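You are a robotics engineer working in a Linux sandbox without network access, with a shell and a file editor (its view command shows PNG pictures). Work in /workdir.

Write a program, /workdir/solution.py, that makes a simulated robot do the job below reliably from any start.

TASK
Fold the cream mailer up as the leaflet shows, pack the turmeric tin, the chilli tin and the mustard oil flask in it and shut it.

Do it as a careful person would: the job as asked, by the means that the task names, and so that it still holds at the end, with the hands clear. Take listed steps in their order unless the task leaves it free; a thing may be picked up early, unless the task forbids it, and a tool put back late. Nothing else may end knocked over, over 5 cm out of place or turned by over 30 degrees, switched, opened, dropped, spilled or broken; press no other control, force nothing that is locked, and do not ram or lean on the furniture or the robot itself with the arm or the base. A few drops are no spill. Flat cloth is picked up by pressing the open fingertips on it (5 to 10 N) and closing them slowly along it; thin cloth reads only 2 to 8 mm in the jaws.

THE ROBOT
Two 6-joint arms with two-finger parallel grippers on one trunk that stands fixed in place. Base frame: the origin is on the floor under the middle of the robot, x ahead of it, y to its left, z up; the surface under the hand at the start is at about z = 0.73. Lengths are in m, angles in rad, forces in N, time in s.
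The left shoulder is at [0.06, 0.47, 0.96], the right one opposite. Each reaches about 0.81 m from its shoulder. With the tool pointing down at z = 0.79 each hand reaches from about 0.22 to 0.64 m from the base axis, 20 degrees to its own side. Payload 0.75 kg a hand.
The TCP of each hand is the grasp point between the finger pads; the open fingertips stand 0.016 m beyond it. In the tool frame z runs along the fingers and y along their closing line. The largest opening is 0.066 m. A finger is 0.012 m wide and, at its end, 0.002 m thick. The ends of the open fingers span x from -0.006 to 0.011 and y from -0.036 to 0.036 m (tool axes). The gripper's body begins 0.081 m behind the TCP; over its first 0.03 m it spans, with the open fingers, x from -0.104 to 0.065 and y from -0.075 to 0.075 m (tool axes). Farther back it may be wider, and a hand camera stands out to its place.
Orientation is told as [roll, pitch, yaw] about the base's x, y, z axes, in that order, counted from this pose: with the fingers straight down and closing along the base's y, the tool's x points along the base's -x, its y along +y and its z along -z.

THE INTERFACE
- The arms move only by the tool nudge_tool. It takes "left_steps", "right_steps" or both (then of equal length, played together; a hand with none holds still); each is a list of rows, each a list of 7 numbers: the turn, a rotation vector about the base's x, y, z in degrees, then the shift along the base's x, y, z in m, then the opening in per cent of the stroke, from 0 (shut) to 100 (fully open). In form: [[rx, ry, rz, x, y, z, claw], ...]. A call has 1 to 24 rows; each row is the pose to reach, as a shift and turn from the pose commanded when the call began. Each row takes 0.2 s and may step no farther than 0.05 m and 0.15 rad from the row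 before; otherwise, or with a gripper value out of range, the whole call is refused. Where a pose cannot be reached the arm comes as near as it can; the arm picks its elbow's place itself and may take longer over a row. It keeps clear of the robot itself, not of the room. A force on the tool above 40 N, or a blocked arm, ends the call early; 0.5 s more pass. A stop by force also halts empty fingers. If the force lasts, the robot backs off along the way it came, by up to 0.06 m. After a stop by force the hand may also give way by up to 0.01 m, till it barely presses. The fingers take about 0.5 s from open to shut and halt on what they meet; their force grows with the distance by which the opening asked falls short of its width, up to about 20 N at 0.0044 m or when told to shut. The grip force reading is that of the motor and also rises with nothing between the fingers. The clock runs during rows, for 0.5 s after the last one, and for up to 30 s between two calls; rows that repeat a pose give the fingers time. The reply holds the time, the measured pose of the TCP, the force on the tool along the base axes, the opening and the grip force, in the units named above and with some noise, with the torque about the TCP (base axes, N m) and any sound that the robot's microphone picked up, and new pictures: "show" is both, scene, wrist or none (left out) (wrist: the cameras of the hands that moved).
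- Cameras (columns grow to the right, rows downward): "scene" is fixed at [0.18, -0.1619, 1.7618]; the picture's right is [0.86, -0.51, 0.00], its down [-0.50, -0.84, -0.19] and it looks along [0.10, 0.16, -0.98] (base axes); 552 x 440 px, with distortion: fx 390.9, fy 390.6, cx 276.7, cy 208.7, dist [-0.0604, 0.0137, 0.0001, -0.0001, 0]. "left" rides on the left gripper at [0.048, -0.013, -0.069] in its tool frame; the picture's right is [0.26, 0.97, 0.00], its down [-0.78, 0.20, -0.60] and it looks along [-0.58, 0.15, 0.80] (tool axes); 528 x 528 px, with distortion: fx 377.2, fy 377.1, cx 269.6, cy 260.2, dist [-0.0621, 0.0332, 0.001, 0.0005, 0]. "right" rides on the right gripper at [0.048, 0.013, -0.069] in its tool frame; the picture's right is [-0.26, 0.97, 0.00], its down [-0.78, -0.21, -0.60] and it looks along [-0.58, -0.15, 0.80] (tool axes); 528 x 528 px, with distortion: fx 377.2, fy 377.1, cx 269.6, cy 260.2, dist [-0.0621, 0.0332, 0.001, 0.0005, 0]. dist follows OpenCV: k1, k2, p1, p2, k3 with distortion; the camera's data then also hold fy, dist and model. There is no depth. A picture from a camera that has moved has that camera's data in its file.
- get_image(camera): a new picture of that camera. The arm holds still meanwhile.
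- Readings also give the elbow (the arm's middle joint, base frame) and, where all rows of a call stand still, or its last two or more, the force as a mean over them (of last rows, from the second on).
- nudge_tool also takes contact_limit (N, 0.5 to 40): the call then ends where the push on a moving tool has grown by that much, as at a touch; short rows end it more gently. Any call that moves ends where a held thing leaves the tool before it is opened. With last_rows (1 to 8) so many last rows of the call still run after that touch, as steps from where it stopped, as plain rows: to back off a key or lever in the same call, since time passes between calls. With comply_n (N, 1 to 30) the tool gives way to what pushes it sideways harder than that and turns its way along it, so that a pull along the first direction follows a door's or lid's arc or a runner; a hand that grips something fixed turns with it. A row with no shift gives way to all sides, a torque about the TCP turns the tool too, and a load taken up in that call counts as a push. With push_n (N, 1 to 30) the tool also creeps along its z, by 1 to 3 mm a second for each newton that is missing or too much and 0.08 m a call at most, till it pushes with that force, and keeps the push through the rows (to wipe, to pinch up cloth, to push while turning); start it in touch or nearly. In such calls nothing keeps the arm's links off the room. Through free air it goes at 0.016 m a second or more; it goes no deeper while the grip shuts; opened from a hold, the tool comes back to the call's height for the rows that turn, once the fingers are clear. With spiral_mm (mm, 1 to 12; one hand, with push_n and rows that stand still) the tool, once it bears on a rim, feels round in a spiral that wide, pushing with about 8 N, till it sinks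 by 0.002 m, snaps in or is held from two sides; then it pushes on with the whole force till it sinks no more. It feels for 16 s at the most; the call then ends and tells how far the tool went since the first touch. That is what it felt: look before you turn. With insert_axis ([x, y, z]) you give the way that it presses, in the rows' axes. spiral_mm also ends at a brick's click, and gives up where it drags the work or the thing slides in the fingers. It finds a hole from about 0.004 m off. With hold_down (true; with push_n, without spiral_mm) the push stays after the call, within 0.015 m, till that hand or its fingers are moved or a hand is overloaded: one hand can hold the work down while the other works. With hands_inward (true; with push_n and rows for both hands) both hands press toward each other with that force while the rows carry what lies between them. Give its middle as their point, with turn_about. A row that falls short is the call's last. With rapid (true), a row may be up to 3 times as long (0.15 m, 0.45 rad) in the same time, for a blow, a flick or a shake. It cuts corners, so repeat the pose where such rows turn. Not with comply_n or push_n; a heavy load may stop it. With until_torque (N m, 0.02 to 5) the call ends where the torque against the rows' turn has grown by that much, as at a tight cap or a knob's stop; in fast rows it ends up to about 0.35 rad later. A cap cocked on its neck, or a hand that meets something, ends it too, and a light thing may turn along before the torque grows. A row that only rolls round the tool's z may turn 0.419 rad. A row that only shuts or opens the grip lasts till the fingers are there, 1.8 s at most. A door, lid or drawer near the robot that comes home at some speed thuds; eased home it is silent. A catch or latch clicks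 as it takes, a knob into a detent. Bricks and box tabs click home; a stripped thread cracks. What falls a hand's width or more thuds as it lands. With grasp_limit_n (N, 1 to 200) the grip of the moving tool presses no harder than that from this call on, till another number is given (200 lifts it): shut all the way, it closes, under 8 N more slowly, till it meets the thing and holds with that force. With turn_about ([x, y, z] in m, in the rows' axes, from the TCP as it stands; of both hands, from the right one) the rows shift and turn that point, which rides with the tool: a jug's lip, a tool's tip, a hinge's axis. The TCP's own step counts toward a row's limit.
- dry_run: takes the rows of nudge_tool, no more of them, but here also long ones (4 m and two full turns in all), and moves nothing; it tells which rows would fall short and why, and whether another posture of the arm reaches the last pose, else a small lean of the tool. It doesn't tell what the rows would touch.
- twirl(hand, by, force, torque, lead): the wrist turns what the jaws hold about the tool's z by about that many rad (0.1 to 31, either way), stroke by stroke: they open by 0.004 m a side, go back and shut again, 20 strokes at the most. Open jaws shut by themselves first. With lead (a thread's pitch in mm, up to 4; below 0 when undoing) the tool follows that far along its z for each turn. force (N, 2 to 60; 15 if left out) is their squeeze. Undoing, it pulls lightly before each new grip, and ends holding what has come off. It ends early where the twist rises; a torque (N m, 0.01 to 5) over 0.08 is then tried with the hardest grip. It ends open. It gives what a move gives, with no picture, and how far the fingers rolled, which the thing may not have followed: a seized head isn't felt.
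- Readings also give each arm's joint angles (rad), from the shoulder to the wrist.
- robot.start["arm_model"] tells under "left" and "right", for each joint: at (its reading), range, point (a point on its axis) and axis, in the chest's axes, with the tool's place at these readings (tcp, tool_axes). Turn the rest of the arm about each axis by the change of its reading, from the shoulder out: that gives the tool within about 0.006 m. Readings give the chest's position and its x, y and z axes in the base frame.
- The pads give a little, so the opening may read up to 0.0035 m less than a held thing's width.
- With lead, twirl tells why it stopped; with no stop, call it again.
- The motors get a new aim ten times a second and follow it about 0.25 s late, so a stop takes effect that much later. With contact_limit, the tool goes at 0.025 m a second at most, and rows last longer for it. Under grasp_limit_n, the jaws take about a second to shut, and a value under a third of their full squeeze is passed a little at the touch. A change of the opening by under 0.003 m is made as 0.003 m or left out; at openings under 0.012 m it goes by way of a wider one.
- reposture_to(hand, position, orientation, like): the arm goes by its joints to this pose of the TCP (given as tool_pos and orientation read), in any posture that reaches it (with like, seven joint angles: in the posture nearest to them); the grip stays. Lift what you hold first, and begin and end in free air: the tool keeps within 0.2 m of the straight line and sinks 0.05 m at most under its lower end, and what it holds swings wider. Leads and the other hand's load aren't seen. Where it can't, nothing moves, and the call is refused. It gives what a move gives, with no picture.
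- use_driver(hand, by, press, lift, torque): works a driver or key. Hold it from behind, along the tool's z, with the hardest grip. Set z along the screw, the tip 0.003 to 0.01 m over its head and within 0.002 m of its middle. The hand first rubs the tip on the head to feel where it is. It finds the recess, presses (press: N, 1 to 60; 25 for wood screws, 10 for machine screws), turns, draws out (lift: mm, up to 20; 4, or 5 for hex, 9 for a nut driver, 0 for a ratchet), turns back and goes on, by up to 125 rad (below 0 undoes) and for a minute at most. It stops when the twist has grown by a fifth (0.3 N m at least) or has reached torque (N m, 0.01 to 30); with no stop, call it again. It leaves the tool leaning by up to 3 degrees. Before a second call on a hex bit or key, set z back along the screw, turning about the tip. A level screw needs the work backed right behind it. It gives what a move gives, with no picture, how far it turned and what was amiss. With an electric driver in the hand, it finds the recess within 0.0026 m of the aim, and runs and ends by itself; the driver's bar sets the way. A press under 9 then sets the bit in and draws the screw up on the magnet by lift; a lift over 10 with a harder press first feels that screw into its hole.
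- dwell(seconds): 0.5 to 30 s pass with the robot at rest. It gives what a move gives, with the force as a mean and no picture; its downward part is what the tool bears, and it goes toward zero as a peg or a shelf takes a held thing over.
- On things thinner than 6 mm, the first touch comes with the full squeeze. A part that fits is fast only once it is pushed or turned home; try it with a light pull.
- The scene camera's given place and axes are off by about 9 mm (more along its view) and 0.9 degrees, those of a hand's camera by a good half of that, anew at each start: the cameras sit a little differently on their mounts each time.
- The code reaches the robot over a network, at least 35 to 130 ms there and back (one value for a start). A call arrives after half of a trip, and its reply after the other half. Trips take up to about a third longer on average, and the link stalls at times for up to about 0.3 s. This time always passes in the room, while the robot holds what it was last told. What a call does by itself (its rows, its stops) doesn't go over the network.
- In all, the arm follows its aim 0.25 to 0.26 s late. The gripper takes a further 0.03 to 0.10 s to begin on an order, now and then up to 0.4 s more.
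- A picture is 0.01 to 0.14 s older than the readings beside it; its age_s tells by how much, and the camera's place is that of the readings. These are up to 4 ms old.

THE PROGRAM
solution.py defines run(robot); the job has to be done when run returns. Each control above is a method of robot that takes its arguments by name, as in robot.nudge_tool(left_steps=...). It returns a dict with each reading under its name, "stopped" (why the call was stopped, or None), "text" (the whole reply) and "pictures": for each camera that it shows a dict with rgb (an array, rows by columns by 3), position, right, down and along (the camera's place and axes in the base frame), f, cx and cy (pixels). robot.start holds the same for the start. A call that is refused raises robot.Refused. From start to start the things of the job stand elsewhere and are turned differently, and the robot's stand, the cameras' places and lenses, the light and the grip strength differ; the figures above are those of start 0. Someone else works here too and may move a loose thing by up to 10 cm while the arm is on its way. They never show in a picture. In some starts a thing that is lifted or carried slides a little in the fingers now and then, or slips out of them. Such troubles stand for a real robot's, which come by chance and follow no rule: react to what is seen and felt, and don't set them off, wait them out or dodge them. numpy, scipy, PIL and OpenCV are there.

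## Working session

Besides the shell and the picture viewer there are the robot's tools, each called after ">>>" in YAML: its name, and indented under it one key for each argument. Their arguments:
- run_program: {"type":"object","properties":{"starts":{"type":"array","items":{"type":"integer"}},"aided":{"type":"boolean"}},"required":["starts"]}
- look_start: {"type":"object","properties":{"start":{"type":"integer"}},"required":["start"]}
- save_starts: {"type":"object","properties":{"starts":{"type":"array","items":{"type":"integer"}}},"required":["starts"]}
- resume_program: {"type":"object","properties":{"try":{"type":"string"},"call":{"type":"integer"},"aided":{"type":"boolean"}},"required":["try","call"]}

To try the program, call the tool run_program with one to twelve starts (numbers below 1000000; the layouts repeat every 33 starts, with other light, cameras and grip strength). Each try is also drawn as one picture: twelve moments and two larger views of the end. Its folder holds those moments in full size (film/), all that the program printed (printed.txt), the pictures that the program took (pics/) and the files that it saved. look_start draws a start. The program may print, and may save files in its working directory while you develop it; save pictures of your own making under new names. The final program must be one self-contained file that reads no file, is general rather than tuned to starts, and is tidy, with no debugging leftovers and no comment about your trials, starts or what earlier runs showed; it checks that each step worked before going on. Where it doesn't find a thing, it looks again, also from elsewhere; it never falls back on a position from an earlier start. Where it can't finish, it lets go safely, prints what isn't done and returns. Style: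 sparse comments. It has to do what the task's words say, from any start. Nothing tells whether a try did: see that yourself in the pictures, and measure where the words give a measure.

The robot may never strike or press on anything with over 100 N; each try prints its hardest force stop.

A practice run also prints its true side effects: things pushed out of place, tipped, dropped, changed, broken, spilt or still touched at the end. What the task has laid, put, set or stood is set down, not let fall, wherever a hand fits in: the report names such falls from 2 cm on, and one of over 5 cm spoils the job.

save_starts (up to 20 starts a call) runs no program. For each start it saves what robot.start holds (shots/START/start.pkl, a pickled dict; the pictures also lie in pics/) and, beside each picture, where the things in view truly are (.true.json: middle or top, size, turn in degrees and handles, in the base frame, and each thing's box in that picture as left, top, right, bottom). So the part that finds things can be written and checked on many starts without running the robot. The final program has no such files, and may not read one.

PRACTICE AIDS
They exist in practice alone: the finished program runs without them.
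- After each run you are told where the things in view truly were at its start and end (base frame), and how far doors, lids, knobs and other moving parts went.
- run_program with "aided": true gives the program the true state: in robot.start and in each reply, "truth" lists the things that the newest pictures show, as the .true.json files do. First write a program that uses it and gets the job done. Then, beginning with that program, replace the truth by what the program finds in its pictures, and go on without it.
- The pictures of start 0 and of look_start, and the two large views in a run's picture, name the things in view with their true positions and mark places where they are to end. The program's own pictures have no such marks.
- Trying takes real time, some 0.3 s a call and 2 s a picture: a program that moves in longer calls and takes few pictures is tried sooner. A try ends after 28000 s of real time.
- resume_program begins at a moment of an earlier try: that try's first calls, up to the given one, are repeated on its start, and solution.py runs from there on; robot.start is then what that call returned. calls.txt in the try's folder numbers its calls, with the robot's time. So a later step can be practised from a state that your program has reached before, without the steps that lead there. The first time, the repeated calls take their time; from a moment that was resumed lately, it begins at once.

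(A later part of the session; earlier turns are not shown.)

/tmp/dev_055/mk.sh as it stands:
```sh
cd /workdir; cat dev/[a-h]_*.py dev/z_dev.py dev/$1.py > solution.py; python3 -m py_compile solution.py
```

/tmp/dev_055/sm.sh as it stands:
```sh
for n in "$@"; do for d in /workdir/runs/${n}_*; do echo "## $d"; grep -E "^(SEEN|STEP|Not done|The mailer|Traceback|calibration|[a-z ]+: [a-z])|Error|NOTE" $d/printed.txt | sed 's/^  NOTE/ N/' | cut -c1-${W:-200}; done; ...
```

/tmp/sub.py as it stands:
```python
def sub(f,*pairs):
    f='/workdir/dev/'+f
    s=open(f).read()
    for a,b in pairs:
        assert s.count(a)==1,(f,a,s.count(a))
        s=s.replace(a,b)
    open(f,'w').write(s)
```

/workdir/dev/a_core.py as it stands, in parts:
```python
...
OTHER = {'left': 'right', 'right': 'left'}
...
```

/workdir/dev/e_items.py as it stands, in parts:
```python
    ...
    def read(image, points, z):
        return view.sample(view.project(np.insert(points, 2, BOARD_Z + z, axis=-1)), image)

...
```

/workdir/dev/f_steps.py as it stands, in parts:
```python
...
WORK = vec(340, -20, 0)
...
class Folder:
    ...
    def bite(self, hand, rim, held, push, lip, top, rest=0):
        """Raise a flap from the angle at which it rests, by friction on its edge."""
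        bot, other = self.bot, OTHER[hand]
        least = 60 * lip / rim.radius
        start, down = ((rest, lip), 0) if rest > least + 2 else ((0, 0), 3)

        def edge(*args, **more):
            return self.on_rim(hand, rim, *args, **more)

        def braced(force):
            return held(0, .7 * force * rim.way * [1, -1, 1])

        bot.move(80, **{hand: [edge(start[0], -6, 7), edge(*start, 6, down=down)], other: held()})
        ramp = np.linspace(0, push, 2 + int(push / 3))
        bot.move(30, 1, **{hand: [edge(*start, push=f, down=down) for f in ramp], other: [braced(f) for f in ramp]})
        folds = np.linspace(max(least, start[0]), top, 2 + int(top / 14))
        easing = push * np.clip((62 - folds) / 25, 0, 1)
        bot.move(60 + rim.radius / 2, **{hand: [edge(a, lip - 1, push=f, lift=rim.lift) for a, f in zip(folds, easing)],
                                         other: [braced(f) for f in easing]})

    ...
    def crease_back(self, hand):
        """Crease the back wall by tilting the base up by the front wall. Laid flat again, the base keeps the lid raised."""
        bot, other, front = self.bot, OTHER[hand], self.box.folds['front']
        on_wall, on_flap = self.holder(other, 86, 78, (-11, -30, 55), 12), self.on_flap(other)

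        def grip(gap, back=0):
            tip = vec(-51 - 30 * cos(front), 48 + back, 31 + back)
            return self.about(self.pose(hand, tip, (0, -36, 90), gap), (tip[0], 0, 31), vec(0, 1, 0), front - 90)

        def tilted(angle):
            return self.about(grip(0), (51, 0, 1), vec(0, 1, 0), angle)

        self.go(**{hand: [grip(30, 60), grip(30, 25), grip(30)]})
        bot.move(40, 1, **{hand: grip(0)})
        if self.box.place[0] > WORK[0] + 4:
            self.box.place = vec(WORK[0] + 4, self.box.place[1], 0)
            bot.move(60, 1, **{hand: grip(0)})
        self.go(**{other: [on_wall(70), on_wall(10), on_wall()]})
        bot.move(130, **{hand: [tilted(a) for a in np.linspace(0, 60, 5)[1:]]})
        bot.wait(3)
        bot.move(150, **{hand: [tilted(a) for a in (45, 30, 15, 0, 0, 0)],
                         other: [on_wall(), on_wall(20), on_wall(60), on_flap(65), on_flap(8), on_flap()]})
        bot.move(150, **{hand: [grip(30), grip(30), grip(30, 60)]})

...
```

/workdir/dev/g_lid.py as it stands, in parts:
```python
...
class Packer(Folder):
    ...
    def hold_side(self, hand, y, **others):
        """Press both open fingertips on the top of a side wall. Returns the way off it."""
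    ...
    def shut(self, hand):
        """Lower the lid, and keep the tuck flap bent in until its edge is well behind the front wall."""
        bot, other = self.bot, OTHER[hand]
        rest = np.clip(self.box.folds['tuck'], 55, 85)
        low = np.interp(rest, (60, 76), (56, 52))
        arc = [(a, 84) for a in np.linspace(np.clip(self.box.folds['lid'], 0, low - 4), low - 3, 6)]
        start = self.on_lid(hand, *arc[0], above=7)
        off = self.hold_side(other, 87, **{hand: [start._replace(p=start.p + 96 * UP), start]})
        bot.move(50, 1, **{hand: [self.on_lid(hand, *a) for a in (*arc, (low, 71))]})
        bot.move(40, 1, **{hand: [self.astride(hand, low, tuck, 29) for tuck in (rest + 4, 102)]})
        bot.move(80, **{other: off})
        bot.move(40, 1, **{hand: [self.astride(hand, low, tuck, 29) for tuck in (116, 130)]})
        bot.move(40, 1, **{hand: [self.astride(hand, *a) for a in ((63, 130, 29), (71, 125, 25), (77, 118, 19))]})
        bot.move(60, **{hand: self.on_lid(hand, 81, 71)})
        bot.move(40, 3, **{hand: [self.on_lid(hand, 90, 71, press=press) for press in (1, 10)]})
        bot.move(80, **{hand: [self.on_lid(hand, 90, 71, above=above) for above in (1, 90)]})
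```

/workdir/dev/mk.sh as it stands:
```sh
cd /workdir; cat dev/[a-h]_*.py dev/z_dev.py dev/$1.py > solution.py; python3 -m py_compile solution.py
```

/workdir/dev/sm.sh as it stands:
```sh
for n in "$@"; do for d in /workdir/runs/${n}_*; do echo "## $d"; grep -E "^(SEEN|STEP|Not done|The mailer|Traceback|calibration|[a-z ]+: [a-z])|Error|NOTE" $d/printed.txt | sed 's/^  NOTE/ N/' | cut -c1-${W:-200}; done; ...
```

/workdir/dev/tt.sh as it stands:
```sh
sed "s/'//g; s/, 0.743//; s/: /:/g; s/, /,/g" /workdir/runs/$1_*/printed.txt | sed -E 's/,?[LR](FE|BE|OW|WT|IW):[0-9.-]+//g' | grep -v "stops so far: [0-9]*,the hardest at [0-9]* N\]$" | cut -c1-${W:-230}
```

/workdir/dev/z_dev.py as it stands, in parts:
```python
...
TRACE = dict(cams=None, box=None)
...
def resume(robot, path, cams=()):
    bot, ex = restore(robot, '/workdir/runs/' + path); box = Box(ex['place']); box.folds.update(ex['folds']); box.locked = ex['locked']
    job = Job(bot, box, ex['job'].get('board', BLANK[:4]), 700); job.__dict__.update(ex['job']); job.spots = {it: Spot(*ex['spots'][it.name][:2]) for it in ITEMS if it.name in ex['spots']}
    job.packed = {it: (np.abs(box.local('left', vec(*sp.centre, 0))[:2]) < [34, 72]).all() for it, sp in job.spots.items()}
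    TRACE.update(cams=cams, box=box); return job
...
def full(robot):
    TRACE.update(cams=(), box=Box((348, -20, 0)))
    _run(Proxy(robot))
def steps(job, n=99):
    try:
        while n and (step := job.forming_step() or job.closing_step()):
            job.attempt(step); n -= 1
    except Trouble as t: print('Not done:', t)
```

```bash
cd /workdir; python3 - <<'E'
exec(open('/tmp/sub.py').read())
sub('f_steps.py',("""        bot, other, front = self.bot, OTHER[hand], self.box.folds['front']
""","""        bot, other = self.bot, OTHER[hand]
        off_stand = np.clip(.6 * (WORK[0] - 3 - self.box.place[0]), 0, 18)
        front, wide = self.box.folds['front'] + off_stand, 30 + off_stand
"""),
("""[grip(30, 60), grip(30, 25), grip(30)]""","""[grip(wide, 60), grip(wide, 25), grip(wide)]"""),
("""[grip(30), grip(30), grip(30, 60)]""","""[grip(wide), grip(wide), grip(wide, 60)]"""))
E
cat > dev/e16.py <<'E'
def run(robot):
    job = resume(robot, '070_start154/ck_137.pkl', ())
    TRACE['cams'] = ('scene',)
    steps(job, 1)
    TRACE['cams'] = ()
    steps(job)
E
sh dev/mk.sh e16; ls runs/070_start154/*.pkl
```

```text
runs/070_start154/ck_105.pkl
runs/070_start154/ck_113.pkl
runs/070_start154/ck_128.pkl
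runs/070_start154/ck_137.pkl
runs/070_start154/ck_146.pkl
runs/070_start154/ck_155.pkl
runs/070_start154/ck_164.pkl
runs/070_start154/ck_173.pkl
runs/070_start154/ck_182.pkl
runs/070_start154/ck_37.pkl
runs/070_start154/ck_55.pkl
runs/070_start154/ck_73.pkl
runs/070_start154/ck_82.pkl
runs/070_start154/ck_90.pkl
runs/070_start154/joints.pkl
```

>>> resume_program:
  try: "070_start154"
  call: 137
  aided: true

```text
start 154: the program ran to its end; ended at 931 s after 298 calls; force stops 0; side effects: none; picture: runs/071_start154/film.png
truly, at the start (base frame, m): cream mailer middle [0.248, -0.02, 0.743], turned -90.0 degrees; turmeric tin middle [0.279, 0.313, 0.755], turned -20.0 degrees; cream mailer inside top [0.252, -0.02, 0.744], turned -90.0 degrees; chilli tin middle [0.448, 0.179, 0.755], turned 90.0 degrees; mustard oil flask middle [0.357, -0.21, 0.752], turned -162.0 degrees; cream mailer right back ear middle [0.323, -0.13, 0.743], turned to 0.0 degrees (shut 90.0, open 0.0); cream mailer right lid wing middle [0.402, -0.122, 0.743], turned to 0.0 degrees (shut 90.0, open 0.0); cream mailer right outer wall middle [0.248, -0.137, 0.743], turned to 0.0 degrees (shut 90.0, open 0.0); cream mailer right wall top middle [0.248, -0.165, 0.743], turned to -0.0 degrees (shut 90.0, open 0.0); cream mailer back wall middle [0.325, -0.02, 0.743], turned to -0.0 degrees (shut 90.0, open 0.0); cream mailer right inner wall middle [0.248, -0.193, 0.743], turned to -0.0 degrees (shut 90.0, open 0.0); blue styling board middle [0.313, -0.02, 0.736], turned -90.0 degrees; cream mailer lid middle [0.401, -0.02, 0.743], turned to -0.0 degrees (shut 90.0, open 0.0); cream mailer right front ear middle [0.173, -0.13, 0.743], turned to -0.0 degrees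 (shut 90.0, open 0.0); cream mailer left inner wall middle [0.248, 0.153, 0.743], turned to -0.0 degrees (shut 90.0, open 0.0); cream mailer left wall top middle [0.248, 0.125, 0.743], turned to -0.0 degrees (shut 90.0, open 0.0)
truly, at the end (base frame, m): cream mailer right wall top middle [0.325, -0.104, 0.795], turned to 87.2 degrees (shut 90.0, open 0.0); cream mailer left wall top middle [0.323, 0.074, 0.795], turned to 95.6 degrees (shut 90.0, open 0.0); cream mailer right outer wall middle [0.325, -0.106, 0.769], turned to 89.5 degrees (shut 90.0, open 0.0); cream mailer right lid wing middle [0.324, -0.097, 0.774], turned to 91.8 degrees (shut 90.0, open 0.0); cream mailer left outer wall middle [0.323, 0.076, 0.769], turned to 89.5 degrees (shut 90.0, open 0.0); cream mailer right inner wall middle [0.325, -0.101, 0.77], turned to 92.0 degrees (shut 90.0, open 0.0); cream mailer left lid wing middle [0.322, 0.067, 0.774], turned to 92.9 degrees (shut 90.0, open 0.0); cream mailer left inner wall middle [0.323, 0.071, 0.769], turned to 83.5 degrees (shut 90.0, open 0.0); cream mailer lid middle [0.324, -0.015, 0.793], turned to 90.6 degrees (shut 90.0, open 0.0); cream mailer back wall middle [0.374, -0.014, 0.769], turned to 91.4 degrees (shut 90.0, open 0.0); cream mailer tuck flap middle [0.274, -0.015, 0.768], turned to 88.9 degrees (shut 90.0, open 0.0); cream mailer front wall middle [0.272, -0.015, 0.769], turned to 89.0 degrees (shut 90.0, open 0.0); blue styling board middle [0.313, -0.02, 0.736], turned -90.0 degrees; mailer leaflet middle [0.659, 0.096, 0.863], turned -89.0 degrees; red towel middle [0.471, 0.478, 0.755], its own corners [[0.564, 0.406, 0.731], [0.457, 0.498, 0.731], [0.421, 0.412, 0.731], [0.552, 0.522, 0.731]], 21% lying open
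truly, parts that move: cream mailer right back ear turns from 90 (shut) to 0 (open) degrees: 0 at the start, -6.9 to 166.3 on the way, 89.5 at the end; cream mailer right lid wing turns from 90 (shut) to 0 (open) degrees: 0 at the start, -4.8 to 163.9 on the way, 91.8 at the end; cream mailer right outer wall turns from 90 (shut) to 0 (open) degrees: 0 at the start, -0.1 to 90.6 on the way, 89.5 at the end; cream mailer right wall top turns from 90 (shut) to 0 (open) degrees: -0 at the start, -0 to 88.9 on the way, 87.2 at the end; cream mailer back wall turns from 90 (shut) to 0 (open) degrees: -0 at the start, -0.1 to 143.6 on the way, 91.4 at the end; cream mailer right inner wall turns from 90 (shut) to 0 (open) degrees: -0 at the start, -0.2 to 107.7 on the way, 92 at the end; cream mailer lid turns from 90 (shut) to 0 (open) degrees: -0 at the start, -3.4 to 90.9 on the way, 90.6 at the end; cream mailer right front ear turns from 90 (shut) to 0 (open) degrees: -0 at the start, -20.2 to 160.6 on the way, 89.4 at the end
 g1 F[-1,-2,15] R [74,114,94] g66 F[-4,-2,2] [395]
fold_wing t845 L [-51,10,27] g1 F[1,-3,16] R [47,62,93] g9 F[5,2,-2] [396]
fold_wing t847 L [-51,10,27] g1 F[0,-3,17] R [46,62,94] g9 F[3,2,-3] [397]
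fold_wing t849 L [-51,11,27] g1 F[0,-2,16] R [21,157,127] g40 F[3,1,-4] [398]
leave_fron t851 L [-78,11,24] g66 F[2,-6,-2] R [21,158,127] g40 F[3,1,-3] [399]
leave_fron t852 L [-78,43,133] g66 F[2,-5,-2] R [21,158,127] g40 F[3,2,-3] [400]
rest t859 L [2,171,197] g66 F[3,-3,-1] R [-2,171,195] g64 F[4,1,-1] [402]
SEEN[405] t859 331,-16,-0.4 (330,-15,0,tilt0) TF80/80 LWT90/96 LIW90/83 RLW92/92 t:1,49 c:2,-58 m:1,-5
STEP fold the left wing
hold_front t866 L [-2,171,198] g66 F[2,-2,-1] R [-79,11,26] g64 F[0,-3,2] [406]
hold_front t868 L [-2,171,198] g66 F[3,-2,-1] R [-52,10,26] g1 F[2,6,17] [407]
fold_wing t874 L [74,115,98] g66 F[-4,2,2] R [-52,9,27] g1 F[2,7,16] [408]
fold_wing t877 L [47,60,96] g9 F[4,-3,-2] R [-52,10,26] g1 F[1,6,14] [409]
fold_wing t879 L [46,60,95] g9 F[3,-2,-4] R [-52,10,26] g1 F[1,4,17] [410]
fold_wing t881 L [23,158,130] g40 F[4,-3,-2] R [-53,10,26] g1 F[1,4,17] [411]
leave_fron t883 L [22,158,130] g40 F[3,-2,-2] R [-77,11,22] g66 F[2,5,-2] [412]
leave_fron t885 L [22,159,130] g40 F[3,-2,-4] R [-79,43,132] g66 F[0,3,-2] [413]
rest t892 L [0,170,197] g64 F[2,-1,-2] R [0,171,195] g66 F[4,2,-2] [415]
SEEN[418] t892 330,-17,0.4 (328,-15,1,tilt0) TF79/80 LLW90/93 LWT90/96 LIW90/84 RLW91/92 t:4,49 c:6,-58 m:4,-4
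STEP shut the lid
hold_side t901 L [58,-25,142] g64 F[1,0,2] R [-22,116,125] g38 F[-2,-1,1] [420]
hold_side t903 L [57,-25,140] g64 F[0,-2,2] R [-23,87,66] g38 F[-2,-3,2] [421]
hold_side t904 L [57,-25,139] g64 F[-1,-1,2] R [-23,88,55] g38 F[0,0,23] [422]
shut t908 L [-5,-27,103] g64 F[-2,2,3] R [-24,91,52] g38 F[2,-2,14] [423]
shut t911 L [-5,-25,97] g38 F[3,-6,1] R [-24,92,51] g38 F[1,-2,14] [424]
shut t912 L [-5,-25,98] g38 F[2,-6,1] R [-24,118,122] g38 F[3,3,-3] [425]
shut t915 L [-6,-27,99] g27 F[0,-3,1] R [-24,118,123] g38 F[2,3,-3] [426]
shut t918 L [-19,-26,72] g27 F[0,-2,0] R [-25,118,124] g38 F[3,2,-3] [427]
shut t921 L [-16,-24,67] g66 F[-2,5,2] R [-25,118,124] g38 F[3,2,-3] [428]
shut t923 L [-18,-23,53] g66 F[3,-5,13] R [-25,119,124] g38 F[2,2,-3] [429]
shut t924 L [-19,-23,142] g66 F[0,0,-2] R [-25,119,124] g38 F[2,1,-2] [430]
rest t931 L [2,171,198] g66 F[5,-2,-2] R [-3,171,195] g66 F[2,2,-2] [432]
SEEN[435] t931 324,-16,-0.1 (324,-15,1,tilt0) L92/91 TF98/89 LLW90/93 LWT90/96 LIW90/84 RLW91/92 t:9,48/4,52 c:12,-59 m:9,-5
```

```bash
cd /workdir; W=150 sh dev/sm.sh 071 | grep -v "^ N.*heard" | head -70; sh dev/tt.sh 071 | head -24
```

```text
## /workdir/runs/071_start154
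STEP fold the back wall
SEEN[169] t306 311,-21,-0.2 (310,-20,0,tilt0) FW86 BW83 LFE-6/-7 RFE-7/-7 t:-29,332 c:122,281 m:48,-280
STEP move the mailer back
SEEN[178] t321 339,-19,0.4 (338,-17,1,tilt0) FW87 BW81 LFE-6/-7 RFE-7/-7 t:-53,330 c:97,277 m:17,-283
STEP fold the right ears
SEEN[193] t358 339,-18,0.7 (338,-16,1,tilt0) FW84 BW84 LFE-6/-7 RFE89/90 RBE94/94 t:-52,330 c:98,276 m:16,-284
STEP fold the left ears
SEEN[208] t396 338,-18,0.6 (338,-16,1,tilt0) FW85 BW83 LFE90/91 LBE94/94 RFE89/90 RBE94/94 t:-52,330 c:98,276 m:17,-284
STEP raise the left side
SEEN[228] t439 338,-20,0.6 (337,-18,1,tilt0) FW85 BW82 LFE90/91 LBE94/94 LOW9 LWT-1/9 LIW5/3 RFE89/90 RBE94/94 t:-51,332 c:98,279 m:18,-281
STEP raise the left side
SEEN[244] t479 337,-21,0.5 (336,-19,1,tilt0) FW85 BW81 LFE91/91 LBE94/94 LOW32/30 LWT11/34 LIW27/6 RFE89/90 RBE93/94 t:-51,333 c:99,280 m:19,-280
STEP raise the right side
SEEN[264] t524 336,-20,0.5 (335,-19,1,tilt0) FW85 BW82 LFE90/91 LBE94/94 LOW31/29 LWT11/34 LIW27/6 RFE89/90 RBE93 ROW30/28 RWT12/30 RIW20/4 t:-50,332 
STEP roll the right side
SEEN[285] t573 335,-19,0.5 (334,-17,1,tilt0) FW84 BW83 LFE90/90 LBE94/94 LOW30/29 LWT11/34 LIW28/6 RFE88 RBE92 ROW89/89 RWT85/85 RIW85/94 t:-49,331 c:
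STEP roll the right side
SEEN[304] t618 333,-18,1.0 (332,-17,1,tilt0) LFE91 LBE95/94 LOW30/29 LWT11/34 LIW28/6 t:-44,330 c:105,276 m:21,-283
STEP roll the left side
SEEN[325] t667 331,-20,-0.2 (330,-18,0,tilt0) t:-49,331 c:101,280 m:28,-282
STEP pack the turmeric tin
SEEN[343] t712 331,-20,-0.2 (330,-18,0,tilt0) t:-3,49 c:101,280 m:28,-281
STEP pack the chilli tin
SEEN[361] t755 331,-20,-0.3 (330,-18,0,tilt0) t:-3,49 c:-2,-53 m:28,-281
STEP pack the mustard oil flask
SEEN[378] t795 331,-20,-0.2 (330,-18,0,tilt0) t:-3,49 c:-2,-58 m:-2,-5
STEP fold the tuck flap
SEEN[392] t827 331,-17,0.6 (330,-16,1,tilt0) TF80/80 LWT90/97 LIW90/83 t:-3,49 c:-1,-58 m:-2,-5
STEP fold the right wing
SEEN[405] t859 331,-16,-0.4 (330,-15,0,tilt0) TF80/80 LWT90/96 LIW90/83 RLW92/92 t:1,49 c:2,-58 m:1,-5
STEP fold the left wing
SEEN[418] t892 330,-17,0.4 (328,-15,1,tilt0) TF79/80 LLW90/93 LWT90/96 LIW90/84 RLW91/92 t:4,49 c:6,-58 m:4,-4
STEP shut the lid
SEEN[435] t931 324,-16,-0.1 (324,-15,1,tilt0) L92/91 TF98/89 LLW90/93 LWT90/96 LIW90/84 RLW91/92 t:9,48/4,52 c:12,-59 m:9,-5
STEP fold the back wall
crease_bac t262 L [-2,174,196] g66 F[3,-2,-2] R [-46,48,33] g44 F[-2,-2,2]  [139] box [0.312,-0.021] -90.0 0 {FW:87.0}
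crease_bac t263 L [-2,174,197] g66 F[2,-2,-2] R [-45,47,33] g1 F[-1,-2,2]  [141] box [0.312,-0.021] -90.0 0 {FW:99.3}
crease_bac t266 L [82,82,6] g0 F[-6,8,22] R [-45,46,33] g1 F[-2,-2,1]  [143] box [0.312,-0.021] -90.0 0 {FW:99.2}
crease_bac t269 L [82,81,5] g0 F[-5,4,20] R [28,48,99] g1 F[-5,-2,0]  [145] box [0.337,-0.022,0.786] -89.0 58 {BW:57.4,FW:101.0,LLW:0.7}
crease_bac t273 L [83,80,5] g0 F[-3,2,20] R [29,48,99] g1 F[-4,-2,1]  [147] box [0.337,-0.023,0.786] -89.0 58 {BW:57.5,FW:101.0,LLW:0.7}
crease_bac t277 L [-14,157,5] g0 F[-4,6,24] R [-43,48,32] g1 F[3,3,-3]  [149] box [0.313,-0.022] -89.0 0 {FW:100.0}
crease_bac t279 L [-14,158,4] g0 F[-2,4,26] R [-35,107,87] g44 F[2,2,-3]  [151] box [0.313,-0.022] -89.0 0 {FW:86.9}
fold_back t282 L [-14,157,5] g0 F[-3,3,26] R [184,91,23] g0 F[-6,-3,2]  [153] box [0.313,-0.022] -89.0 0 {BW:25.6}
fold_back t285 L [-14,157,5] g0 F[-1,3,26] R [70,97,118] g0 F[6,3,-2]  [155] box [0.313,-0.022,0.749] -89.0 3 {,LLW:0.7,L:8.3,RLW:8.2}
fold_back t287 L [-14,157,5] g0 F[-2,3,26] R [21,-48,40] g0 F[2,1,4]  [157] box [0.313,-0.022] -90.0 0 {BW:131.3,LLW:0.7,L:1.1,RLW:1.1}
fold_back t288 L [-14,157,5] g0 F[-1,3,27] R [17,-47,30] g0 F[5,4,4]  [159] box [0.313,-0.022] -90.0 0 {BW:143.2,LLW:0.7,L:1.4,RLW:1.1}
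fold_back t299 L [-14,156,5] g0 F[-2,3,26] R [16,-47,30] g0 F[4,2,1]  [161] box [0.311,-0.023] -90.0 0 {BW:143.6,LLW:0.7,L:1.4,RLW:1.0}
fold_back t302 L [-14,156,5] g0 F[-1,3,25] R [79,40,211] g0 F[1,0,-2]  [163] box [0.311,-0.023] -90.0 0 {FW:86.9,LLW:0.7,L:1.1,RLW:1.0}
fold_back t303 L [-12,154,59] g0 F[0,0,-3] R [31,141,223] g0 F[3,4,0]  [165] box [0.31,-0.02] -90.0 0 {BW:82.9,FW:86.8,LLW:0.7,L:0.8,RLW:1.0}
rest t306 L [-2,170,196] g66 F[4,-2,-2] R [4,170,196] g66 F[4,2,-3] [166]
SEEN[169] t306 311,-21,-0.2 (310,-20,0,tilt0) FW86 BW83 LFE-6/-7 RFE-7/-7 t:-29,332 c:122,281 m:48,-280
STEP move the mailer back
hold_front t313 L [2,169,196] g66 F[2,-3,-2] R [-57,12,26] g24 F[-1,-3,3] [170]
hold_front t314 L [2,169,197] g66 F[2,-2,-1] R [-51,9,26] g1 F[-1,-5,2] [171]
move_tray t316 L [-27,169,196] g66 F[2,-1,-2] R [-52,9,26] g1 F[-3,-3,1] [172]
leave_fron t317 L [-28,169,197] g66 F[2,-1,-2] R [-57,10,23] g24 F[2,5,-2] [173]
leave_fron t319 L [-28,169,197] g66 F[3,-2,-2] R [-57,43,132] g24 F[2,3,-2] [174]
rest t321 L [1,170,199] g66 F[-3,1,1] R [0,169,193] g66 F[4,3,-3] [175]
```

View /workdir/runs/071_start154/film.png

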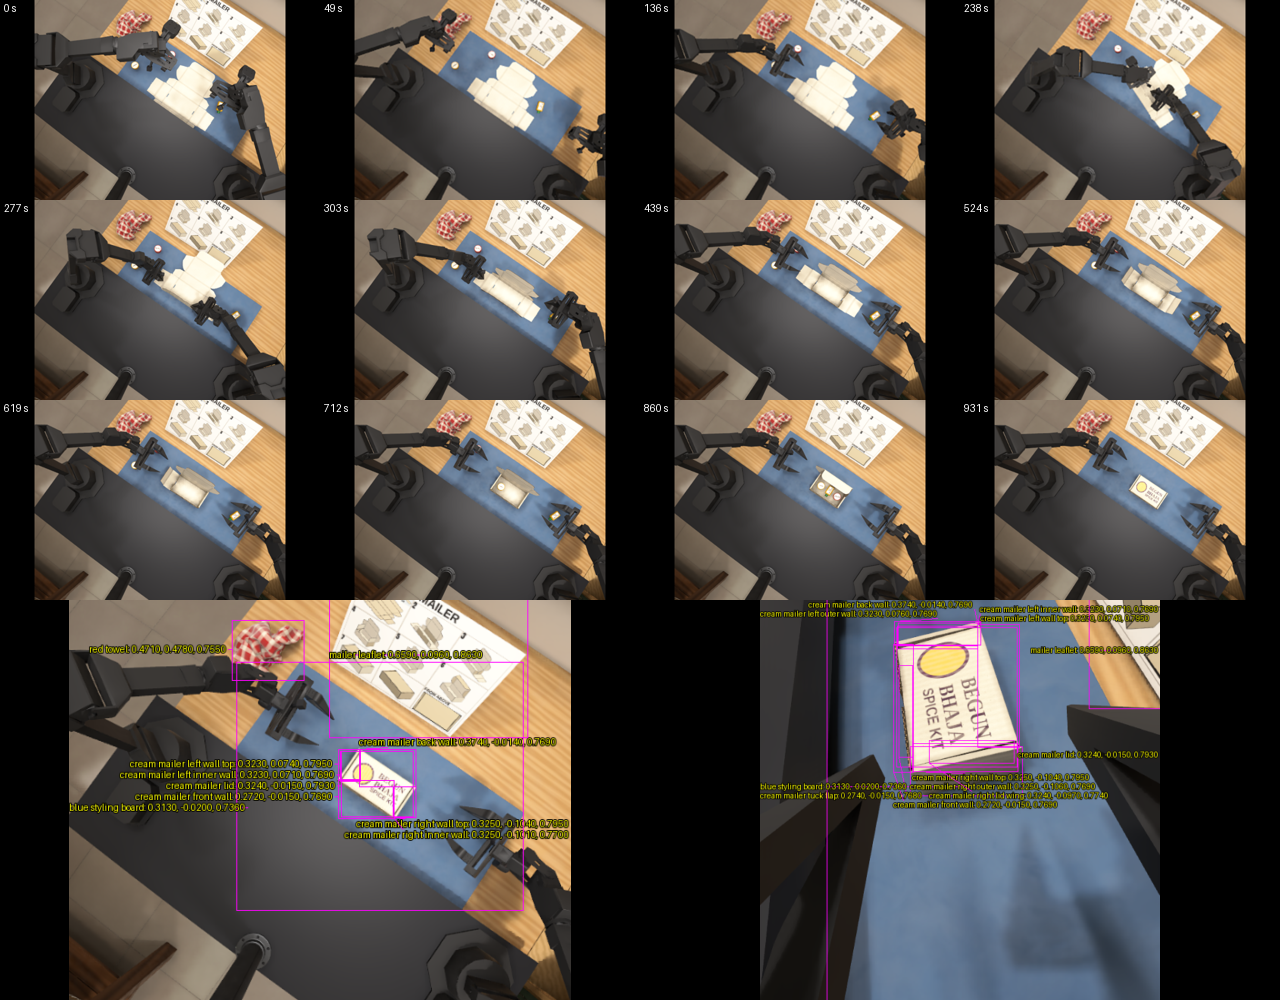

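```bash
cd /workdir; python3 - <<'E'
exec(open('/tmp/sub.py').read())
sub('g_lid.py',("self.hold_side(other, 87,","self.hold_side(other, 85.5,"))
E
cat > dev/full.py <<'E'
def run(robot):
    full(robot)
    print(' ' * 2600, 'end')
E
sh dev/mk.sh full
```

```text
(no output)
```

>>> run_program:
  starts: [166,169,171,172,173,176,177,178]
  aided: true

```text
start 166: the program ran to its end; ended at 698 s after 292 calls; force stops 0; side effects: none; picture: runs/072_start166/film.png
truly, at the start (base frame, m): cream mailer middle [0.348, -0.02, 0.743], turned -90.0 degrees; turmeric tin middle [0.336, 0.246, 0.755], turned 111.0 degrees; cream mailer inside top [0.352, -0.02, 0.744], turned -90.0 degrees; chilli tin middle [0.528, 0.273, 0.755], turned -65.0 degrees; mustard oil flask middle [0.405, -0.39, 0.752], turned 63.0 degrees; cream mailer right outer wall middle [0.348, -0.137, 0.743], turned to 0.0 degrees (shut 90.0, open 0.0); cream mailer right wall top middle [0.348, -0.165, 0.743], turned to -0.0 degrees (shut 90.0, open 0.0); cream mailer right front ear middle [0.273, -0.13, 0.743], turned to -0.0 degrees (shut 90.0, open 0.0); cream mailer right inner wall middle [0.348, -0.193, 0.743], turned to -0.0 degrees (shut 90.0, open 0.0); cream mailer right back ear middle [0.423, -0.13, 0.743], turned to 0.0 degrees (shut 90.0, open 0.0); cream mailer front wall middle [0.271, -0.02, 0.743], turned to 0.0 degrees (shut 90.0, open 0.0); cream mailer back wall middle [0.425, -0.02, 0.743], turned to -0.0 degrees (shut 90.0, open 0.0); blue styling board middle [0.413, -0.02, 0.736], turned -90.0 degrees; cream mailer left inner wall middle [0.348, 0.153, 0.743], turned to -0.0 degrees (shut 90.0, open 0.0); cream mailer left wall top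 middle [0.348, 0.125, 0.743], turned to -0.0 degrees (shut 90.0, open 0.0); cream mailer right lid wing middle [0.502, -0.122, 0.743], turned to 0.0 degrees (shut 90.0, open 0.0)
truly, at the end (base frame, m): cream mailer right wall top middle [0.34, -0.107, 0.795], turned to 95.8 degrees (shut 90.0, open 0.0); cream mailer left wall top middle [0.33, 0.07, 0.795], turned to 95.9 degrees (shut 90.0, open 0.0); cream mailer right outer wall middle [0.34, -0.11, 0.769], turned to 89.5 degrees (shut 90.0, open 0.0); cream mailer right lid wing middle [0.338, -0.1, 0.774], turned to 93.5 degrees (shut 90.0, open 0.0); cream mailer right inner wall middle [0.339, -0.105, 0.769], turned to 83.3 degrees (shut 90.0, open 0.0); cream mailer left outer wall middle [0.329, 0.072, 0.769], turned to 89.5 degrees (shut 90.0, open 0.0); cream mailer left lid wing middle [0.329, 0.062, 0.774], turned to 92.9 degrees (shut 90.0, open 0.0); cream mailer left inner wall middle [0.33, 0.067, 0.769], turned to 83.2 degrees (shut 90.0, open 0.0); cream mailer lid middle [0.334, -0.019, 0.793], turned to 90.8 degrees (shut 90.0, open 0.0); cream mailer front wall middle [0.283, -0.022, 0.769], turned to 89.0 degrees (shut 90.0, open 0.0); cream mailer tuck flap middle [0.285, -0.022, 0.768], turned to 88.7 degrees (shut 90.0, open 0.0); cream mailer back wall middle [0.385, -0.016, 0.769], turned to 91.4 degrees (shut 90.0, open 0.0); blue styling board middle [0.413, -0.02, 0.736], turned -90.0 degrees; red towel middle [0.571, 0.478, 0.755], its own corners [[0.664, 0.406, 0.731], [0.557, 0.498, 0.731], [0.521, 0.412, 0.731], [0.652, 0.522, 0.731]], 21% lying open
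truly, parts that move: cream mailer right outer wall turns from 90 (shut) to 0 (open) degrees: 0 at the start, 0 to 90.9 on the way, 89.5 at the end; cream mailer right wall top turns from 90 (shut) to 0 (open) degrees: -0 at the start, -0 to 97.6 on the way, 95.8 at the end; cream mailer right front ear turns from 90 (shut) to 0 (open) degrees: -0 at the start, -24.5 to 164.1 on the way, 89.4 at the end; cream mailer right inner wall turns from 90 (shut) to 0 (open) degrees: -0 at the start, -0 to 107.3 on the way, 83.3 at the end; cream mailer right back ear turns from 90 (shut) to 0 (open) degrees: 0 at the start, -1 to 167.7 on the way, 89.5 at the end; cream mailer front wall turns from 90 (shut) to 0 (open) degrees: 0 at the start, 0 to 147.9 on the way, 89 at the end; cream mailer back wall turns from 90 (shut) to 0 (open) degrees: -0 at the start, -0 to 143.9 on the way, 91.4 at the end; cream mailer left inner wall turns from 90 (shut) to 0 (open) degrees: -0 at the start, -0 to 107.1 on the way, 83.2 at the end
                                                                                                                                                                                                                                                                                                                                                                                                                                                                                                                                                                                                                                                                                                                                                                                                                                                                                                                                                                                                                                                                                                                                                                                                                                                                                                                                                                                                                  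                                                                                                                                                                                                                                                                                                                                                                                                                                                                                                                                                                                                                                                                                                                                                                                                                                                                                                                                                                                                                                                                                                                                                                              end

start 169: the program ran to its end; ended at 692 s after 301 calls; force stops 0; side effects: none; picture: runs/072_start169/film.png
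truly, at the start (base frame, m): cream mailer middle [0.298, -0.07, 0.743], turned -90.0 degrees; turmeric tin middle [0.368, 0.266, 0.755], turned -14.0 degrees; cream mailer inside top [0.302, -0.07, 0.744], turned -90.0 degrees; chilli tin middle [0.484, 0.131, 0.755], turned 48.0 degrees; mustard oil flask middle [0.37, -0.327, 0.752], turned 8.0 degrees; cream mailer right back ear middle [0.373, -0.18, 0.743], turned to 0.0 degrees (shut 90.0, open 0.0); cream mailer right outer wall middle [0.298, -0.187, 0.743], turned to 0.0 degrees (shut 90.0, open 0.0); cream mailer right lid wing middle [0.453, -0.171, 0.743], turned to 0.0 degrees (shut 90.0, open 0.0); cream mailer right wall top middle [0.298, -0.215, 0.743], turned to -0.0 degrees (shut 90.0, open 0.0); cream mailer right inner wall middle [0.298, -0.243, 0.743], turned to -0.0 degrees (shut 90.0, open 0.0); cream mailer back wall middle [0.375, -0.07, 0.743], turned to -0.0 degrees (shut 90.0, open 0.0); blue styling board middle [0.363, -0.07, 0.736], turned -90.0 degrees; cream mailer lid middle [0.451, -0.07, 0.743], turned to -0.0 degrees (shut 90.0, open 0.0); cream mailer right front ear middle [0.223, -0.18, 0.743], turned to -0.0 degrees (shut 90.0, open 0.0); cream mailer left inner wall middle [0.298, 0.103, 0.743], turned to -0.0 degrees (shut 90.0, open 0.0); cream mailer left wall top middle [0.298, 0.075, 0.743], turned to -0.0 degrees (shut 90.0, open 0.0)
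truly, at the end (base frame, m): cream mailer right wall top middle [0.336, -0.113, 0.795], turned to 95.9 degrees (shut 90.0, open 0.0); cream mailer left wall top middle [0.332, 0.064, 0.795], turned to 95.8 degrees (shut 90.0, open 0.0); cream mailer right outer wall middle [0.336, -0.116, 0.769], turned to 89.5 degrees (shut 90.0, open 0.0); cream mailer right lid wing middle [0.335, -0.107, 0.774], turned to 92.0 degrees (shut 90.0, open 0.0); cream mailer right inner wall middle [0.336, -0.111, 0.769], turned to 83.3 degrees (shut 90.0, open 0.0); cream mailer left outer wall middle [0.332, 0.066, 0.769], turned to 89.5 degrees (shut 90.0, open 0.0); cream mailer left lid wing middle [0.332, 0.057, 0.774], turned to 92.9 degrees (shut 90.0, open 0.0); cream mailer left inner wall middle [0.332, 0.061, 0.769], turned to 83.4 degrees (shut 90.0, open 0.0); cream mailer lid middle [0.334, -0.025, 0.793], turned to 90.8 degrees (shut 90.0, open 0.0); blue styling board middle [0.363, -0.07, 0.736], turned -90.0 degrees; cream mailer front wall middle [0.283, -0.026, 0.769], turned to 89.0 degrees (shut 90.0, open 0.0); cream mailer tuck flap middle [0.285, -0.026, 0.768], turned to 88.8 degrees (shut 90.0, open 0.0); cream mailer back wall middle [0.384, -0.024, 0.769], turned to 91.5 degrees (shut 90.0, open 0.0); red towel middle [0.521, 0.428, 0.755], its own corners [[0.614, 0.356, 0.731], [0.507, 0.448, 0.731], [0.471, 0.362, 0.731], [0.601, 0.473, 0.731]], 21% lying open; mailer leaflet middle [0.692, -0.13, 0.863], turned -89.0 degrees
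truly, parts that move: cream mailer right back ear turns from 90 (shut) to 0 (open) degrees: 0 at the start, -1.1 to 166.2 on the way, 89.5 at the end; cream mailer right outer wall turns from 90 (shut) to 0 (open) degrees: 0 at the start, -0.1 to 90.8 on the way, 89.5 at the end; cream mailer right lid wing turns from 90 (shut) to 0 (open) degrees: 0 at the start, -11 to 164.1 on the way, 92 at the end; cream mailer right wall top turns from 90 (shut) to 0 (open) degrees: -0 at the start, -0 to 97.7 on the way, 95.9 at the end; cream mailer right inner wall turns from 90 (shut) to 0 (open) degrees: -0 at the start, -0 to 106.6 on the way, 83.3 at the end; cream mailer back wall turns from 90 (shut) to 0 (open) degrees: -0 at the start, -0 to 143.7 on the way, 91.5 at the end; cream mailer lid turns from 90 (shut) to 0 (open) degrees: -0 at the start, -3.8 to 90.9 on the way, 90.8 at the end; cream mailer right front ear turns from 90 (shut) to 0 (open) degrees: -0 at the start, -27.7 to 160.8 on the way, 89.4 at the end
                                                                                                                                                                                                                                                                                                                                                                                                                                                                                                                                                                                                                                                                                                                                                                                                                                                                                                                                                                                                                                                                                                                                                                                                                                                                                                                                                                                                                  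                                                                                                                                                                                                                                                                                                                                                                                                                                                                                                                                                                                                                                                                                                                                                                                                                                                                                                                                                                                                                                                                                                                                                                              end

start 171: the program ran to its end; ended at 325 s after 155 calls; force stops 2, the hardest at 57 N; side effects: none; picture: runs/072_start171/film.png
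truly, at the start (base frame, m): cream mailer middle [0.398, -0.02, 0.743], turned -90.0 degrees; turmeric tin middle [0.483, 0.236, 0.755], turned 112.0 degrees; cream mailer inside top [0.402, -0.02, 0.744], turned -90.0 degrees; chilli tin middle [0.591, 0.256, 0.755], turned -99.0 degrees; mustard oil flask middle [0.441, -0.3, 0.752], turned -21.0 degrees; cream mailer left front ear middle [0.323, 0.091, 0.743], turned to -0.0 degrees (shut 90.0, open 0.0); cream mailer left inner wall middle [0.398, 0.153, 0.743], turned to -0.0 degrees (shut 90.0, open 0.0); cream mailer left wall top middle [0.398, 0.125, 0.743], turned to -0.0 degrees (shut 90.0, open 0.0); cream mailer left outer wall middle [0.398, 0.097, 0.743], turned to 0.0 degrees (shut 90.0, open 0.0); cream mailer left back ear middle [0.473, 0.091, 0.743], turned to 0.0 degrees (shut 90.0, open 0.0); cream mailer front wall middle [0.321, -0.02, 0.743], turned to 0.0 degrees (shut 90.0, open 0.0); cream mailer right front ear middle [0.323, -0.13, 0.743], turned to -0.0 degrees (shut 90.0, open 0.0); cream mailer right outer wall middle [0.398, -0.137, 0.743], turned to 0.0 degrees (shut 90.0, open 0.0); cream mailer right wall top middle [0.398, -0.165, 0.743], turned to -0.0 degrees (shut 90.0, open 0.0); cream mailer right inner wall middle [0.398, -0.193, 0.743], turned to -0.0 degrees (shut 90.0, open 0.0); cream mailer back wall middle [0.475, -0.02, 0.743], turned to -0.0 degrees (shut 90.0, open 0.0)
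truly, at the end (base frame, m): cream mailer middle [0.436, -0.045, 0.743], turned -108.0 degrees; turmeric tin middle [0.483, 0.236, 0.755], turned 112.0 degrees; chilli tin middle [0.591, 0.256, 0.755], turned -99.0 degrees; mustard oil flask middle [0.441, -0.3, 0.752], turned -21.0 degrees; cream mailer right lid wing middle [0.435, -0.151, 0.809], turned to -7.3 degrees (shut 90.0, open 0.0); cream mailer left lid wing middle [0.497, 0.042, 0.809], turned to -7.3 degrees (shut 90.0, open 0.0); cream mailer left front ear middle [0.411, 0.079, 0.765], turned to -6.1 degrees (shut 90.0, open 0.0); cream mailer tuck flap middle [0.405, -0.035, 0.838], turned to -13.8 degrees (shut 90.0, open 0.0); cream mailer right back ear middle [0.464, -0.17, 0.764], turned to -0.8 degrees (shut 90.0, open 0.0); cream mailer right inner wall middle [0.384, -0.21, 0.744], turned to 0.8 degrees (shut 90.0, open 0.0); cream mailer right wall top middle [0.392, -0.183, 0.743], turned to 0.9 degrees (shut 90.0, open 0.0); cream mailer right front ear middle [0.344, -0.131, 0.765], turned to -6.4 degrees (shut 90.0, open 0.0); cream mailer right outer wall middle [0.401, -0.156, 0.743], turned to 0.0 degrees (shut 90.0, open 0.0); cream mailer left inner wall middle [0.489, 0.12, 0.743], turned to 0.3 degrees (shut 90.0, open 0.0); cream mailer left wall top middle [0.48, 0.093, 0.743], turned to -0.4 degrees (shut 90.0, open 0.0); cream mailer left outer wall middle [0.472, 0.066, 0.743], turned to 0.1 degrees (shut 90.0, open 0.0)
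truly, parts that move: cream mailer left front ear turns from 90 (shut) to 0 (open) degrees: -0 at the start, -22.1 to -0 on the way, -6.1 at the end; cream mailer left inner wall turns from 90 (shut) to 0 (open) degrees: -0 at the start, -0 to 1.7 on the way, 0.3 at the end; cream mailer left wall top turns from 90 (shut) to 0 (open) degrees: -0 at the start, -1.5 to 1.4 on the way, -0.4 at the end; cream mailer left outer wall turns from 90 (shut) to 0 (open) degrees: 0 at the start, -1.5 to 10.5 on the way, 0.1 at the end; cream mailer left back ear turns from 90 (shut) to 0 (open) degrees: 0 at the start, -6.4 to 12.6 on the way, 0.2 at the end; cream mailer front wall turns from 90 (shut) to 0 (open) degrees: 0 at the start, 0 to 147 on the way, 69 at the end; cream mailer right front ear turns from 90 (shut) to 0 (open) degrees: -0 at the start, -22.1 to -0 on the way, -6.4 at the end; cream mailer right outer wall turns from 90 (shut) to 0 (open) degrees: 0 at the start, 0 to 0.5 on the way, 0 at the end
                                                                                                                                                                                                                                                                                                                                                                                                                                                                                                                                                                                                                                                                                                                                                                                                                                                                                                                                                                                                                                                                                                                                                                                                                                                                                                                                                                                                                            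                                                                                                                                                                                                                                                                                                                                                                                                                                                                                                                                                                                                                                                                                                                                                                                                                                                                                                                                                                                                                                                                                                                                                                    end

start 172: the program ran to its end; ended at 764 s after 330 calls; force stops 0; side effects: none; picture: runs/072_start172/film.png
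truly, at the start (base frame, m): cream mailer middle [0.398, -0.02, 0.743], turned -90.0 degrees; turmeric tin middle [0.463, 0.267, 0.755], turned -93.0 degrees; cream mailer inside top [0.402, -0.02, 0.744], turned -90.0 degrees; chilli tin middle [0.616, 0.228, 0.755], turned 73.0 degrees; mustard oil flask middle [0.43, -0.362, 0.752], turned 120.0 degrees; cream mailer left inner wall middle [0.398, 0.153, 0.743], turned to -0.0 degrees (shut 90.0, open 0.0); cream mailer left wall top middle [0.398, 0.125, 0.743], turned to -0.0 degrees (shut 90.0, open 0.0); cream mailer left outer wall middle [0.398, 0.097, 0.743], turned to 0.0 degrees (shut 90.0, open 0.0); cream mailer left front ear middle [0.323, 0.09, 0.743], turned to -0.0 degrees (shut 90.0, open 0.0); cream mailer left back ear middle [0.473, 0.09, 0.743], turned to 0.0 degrees (shut 90.0, open 0.0); cream mailer right front ear middle [0.323, -0.13, 0.743], turned to -0.0 degrees (shut 90.0, open 0.0); cream mailer right outer wall middle [0.398, -0.137, 0.743], turned to 0.0 degrees (shut 90.0, open 0.0); cream mailer front wall middle [0.321, -0.02, 0.743], turned to 0.0 degrees (shut 90.0, open 0.0); cream mailer right wall top middle [0.398, -0.165, 0.743], turned to -0.0 degrees (shut 90.0, open 0.0); cream mailer right inner wall middle [0.398, -0.193, 0.743], turned to -0.0 degrees (shut 90.0, open 0.0); cream mailer left lid wing middle [0.552, 0.082, 0.743], turned to 0.0 degrees (shut 90.0, open 0.0)
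truly, at the end (base frame, m): cream mailer inside top [0.33, -0.011, 0.744], turned -88.0 degrees; cream mailer left wall top middle [0.323, 0.078, 0.795], turned to 96.7 degrees (shut 90.0, open 0.0); cream mailer right wall top middle [0.328, -0.1, 0.795], turned to 88.5 degrees (shut 90.0, open 0.0); cream mailer left outer wall middle [0.323, 0.08, 0.769], turned to 89.5 degrees (shut 90.0, open 0.0); cream mailer right outer wall middle [0.328, -0.102, 0.769], turned to 89.5 degrees (shut 90.0, open 0.0); cream mailer left lid wing middle [0.322, 0.071, 0.774], turned to 92.6 degrees (shut 90.0, open 0.0); cream mailer right lid wing middle [0.327, -0.092, 0.774], turned to 92.8 degrees (shut 90.0, open 0.0); cream mailer left inner wall middle [0.323, 0.075, 0.769], turned to 82.5 degrees (shut 90.0, open 0.0); cream mailer right inner wall middle [0.328, -0.097, 0.77], turned to 90.7 degrees (shut 90.0, open 0.0); cream mailer lid middle [0.325, -0.011, 0.793], turned to 90.9 degrees (shut 90.0, open 0.0); cream mailer back wall middle [0.376, -0.009, 0.769], turned to 91.5 degrees (shut 90.0, open 0.0); cream mailer front wall middle [0.274, -0.012, 0.769], turned to 89.0 degrees (shut 90.0, open 0.0); cream mailer tuck flap middle [0.276, -0.012, 0.768], turned to 88.7 degrees (shut 90.0, open 0.0); blue styling board middle [0.463, -0.02, 0.736], turned -90.0 degrees
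truly, parts that move: cream mailer left inner wall turns from 90 (shut) to 0 (open) degrees: -0 at the start, -0 to 107.4 on the way, 82.5 at the end; cream mailer left wall top turns from 90 (shut) to 0 (open) degrees: -0 at the start, -1.4 to 103.1 on the way, 96.7 at the end; cream mailer left outer wall turns from 90 (shut) to 0 (open) degrees: 0 at the start, -2 to 90.5 on the way, 89.5 at the end; cream mailer left front ear turns from 90 (shut) to 0 (open) degrees: -0 at the start, -27.2 to 164.6 on the way, 89.4 at the end; cream mailer left back ear turns from 90 (shut) to 0 (open) degrees: 0 at the start, -6.5 to 167.6 on the way, 89.5 at the end; cream mailer right front ear turns from 90 (shut) to 0 (open) degrees: -0 at the start, -27.2 to 159.9 on the way, 89.4 at the end; cream mailer right outer wall turns from 90 (shut) to 0 (open) degrees: 0 at the start, 0 to 90.5 on the way, 89.5 at the end; cream mailer front wall turns from 90 (shut) to 0 (open) degrees: 0 at the start, 0 to 148.8 on the way, 89 at the end
                                                                                                                                                                                                                                                                                                                                                                                                                                                                                                                                                                                                                                                                                                                                                                                                                                                                                                                                                                                                                                                                                                                                                                                                                                                                                                                                                                                                          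                                                                                                                                                                                                                                                                                                                                                                                                                                                                                                                                                                                                                                                                                                                                                                                                                                                                                                                                                                                                                                                                                                                                                                                      end

start 173: the program ran to its end; ended at 734 s after 317 calls; force stops 0; side effects: none; picture: runs/072_start173/film.png
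truly, at the start (base frame, m): cream mailer middle [0.348, -0.07, 0.743], turned -90.0 degrees; turmeric tin middle [0.346, 0.185, 0.755], turned -146.0 degrees; cream mailer inside top [0.352, -0.07, 0.744], turned -90.0 degrees; chilli tin middle [0.49, 0.113, 0.755], turned -152.0 degrees; mustard oil flask middle [0.388, -0.37, 0.752], turned -95.0 degrees; cream mailer left inner wall middle [0.348, 0.103, 0.743], turned to -0.0 degrees (shut 90.0, open 0.0); cream mailer left wall top middle [0.348, 0.075, 0.743], turned to -0.0 degrees (shut 90.0, open 0.0); cream mailer left outer wall middle [0.348, 0.047, 0.743], turned to 0.0 degrees (shut 90.0, open 0.0); cream mailer left front ear middle [0.273, 0.04, 0.743], turned to -0.0 degrees (shut 90.0, open 0.0); cream mailer left back ear middle [0.423, 0.04, 0.743], turned to 0.0 degrees (shut 90.0, open 0.0); cream mailer front wall middle [0.271, -0.07, 0.743], turned to 0.0 degrees (shut 90.0, open 0.0); cream mailer left lid wing middle [0.502, 0.032, 0.743], turned to 0.0 degrees (shut 90.0, open 0.0); cream mailer back wall middle [0.425, -0.07, 0.743], turned to -0.0 degrees (shut 90.0, open 0.0); blue styling board middle [0.413, -0.07, 0.736], turned -90.0 degrees; cream mailer lid middle [0.501, -0.07, 0.743], turned to -0.0 degrees (shut 90.0, open 0.0); cream mailer right front ear middle [0.273, -0.18, 0.743], turned to -0.0 degrees (shut 90.0, open 0.0)
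truly, at the end (base frame, m): cream mailer inside top [0.345, -0.015, 0.744], turned -89.0 degrees; cream mailer left wall top middle [0.339, 0.074, 0.795], turned to 96.8 degrees (shut 90.0, open 0.0); cream mailer right wall top middle [0.342, -0.104, 0.795], turned to 90.1 degrees (shut 90.0, open 0.0); cream mailer left outer wall middle [0.339, 0.076, 0.769], turned to 89.5 degrees (shut 90.0, open 0.0); cream mailer left lid wing middle [0.338, 0.067, 0.774], turned to 92.8 degrees (shut 90.0, open 0.0); cream mailer right outer wall middle [0.342, -0.106, 0.769], turned to 89.5 degrees (shut 90.0, open 0.0); cream mailer left inner wall middle [0.339, 0.071, 0.769], turned to 82.4 degrees (shut 90.0, open 0.0); cream mailer right lid wing middle [0.341, -0.097, 0.774], turned to 91.4 degrees (shut 90.0, open 0.0); cream mailer right inner wall middle [0.342, -0.101, 0.77], turned to 89.1 degrees (shut 90.0, open 0.0); cream mailer lid middle [0.341, -0.015, 0.793], turned to 90.9 degrees (shut 90.0, open 0.0); blue styling board middle [0.413, -0.07, 0.736], turned -90.0 degrees; cream mailer back wall middle [0.391, -0.014, 0.769], turned to 91.5 degrees (shut 90.0, open 0.0); cream mailer front wall middle [0.289, -0.016, 0.769], turned to 89.0 degrees (shut 90.0, open 0.0); cream mailer tuck flap middle [0.291, -0.016, 0.768], turned to 88.6 degrees (shut 90.0, open 0.0); red towel middle [0.571, 0.428, 0.755], its own corners [[0.664, 0.356, 0.731], [0.557, 0.448, 0.731], [0.521, 0.362, 0.731], [0.652, 0.472, 0.731]], 21% lying open; mailer leaflet middle [0.75, -0.127, 0.863], turned -83.0 degrees
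truly, parts that move: cream mailer left inner wall turns from 90 (shut) to 0 (open) degrees: -0 at the start, -0 to 106.1 on the way, 82.4 at the end; cream mailer left wall top turns from 90 (shut) to 0 (open) degrees: -0 at the start, -1.4 to 103.3 on the way, 96.8 at the end; cream mailer left outer wall turns from 90 (shut) to 0 (open) degrees: 0 at the start, -1.5 to 90.5 on the way, 89.5 at the end; cream mailer left front ear turns from 90 (shut) to 0 (open) degrees: -0 at the start, -27.7 to 160.8 on the way, 89.4 at the end; cream mailer left back ear turns from 90 (shut) to 0 (open) degrees: 0 at the start, -7.9 to 167.6 on the way, 89.5 at the end; cream mailer front wall turns from 90 (shut) to 0 (open) degrees: 0 at the start, 0 to 149.7 on the way, 89 at the end; cream mailer left lid wing turns from 90 (shut) to 0 (open) degrees: 0 at the start, 0 to 165.3 on the way, 92.8 at the end; cream mailer back wall turns from 90 (shut) to 0 (open) degrees: -0 at the start, -0 to 144.3 on the way, 91.5 at the end
                                                                                                                                                                                                                                                                                                                                                                                                                                                                                                                                                                                                                                                                                                                                                                                                                                                                                                                                                                                                                                                                                                                                                                                                                                                                                                                                                                                                                   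                                                                                                                                                                                                                                                                                                                                                                                                                                                                                                                                                                                                                                                                                                                                                                                                                                                                                                                                                                                                                                                                                                                                                                             end

start 176: the program ran to its end; ended at 791 s after 334 calls; force stops 0; side effects: none; picture: runs/072_start176/film.png
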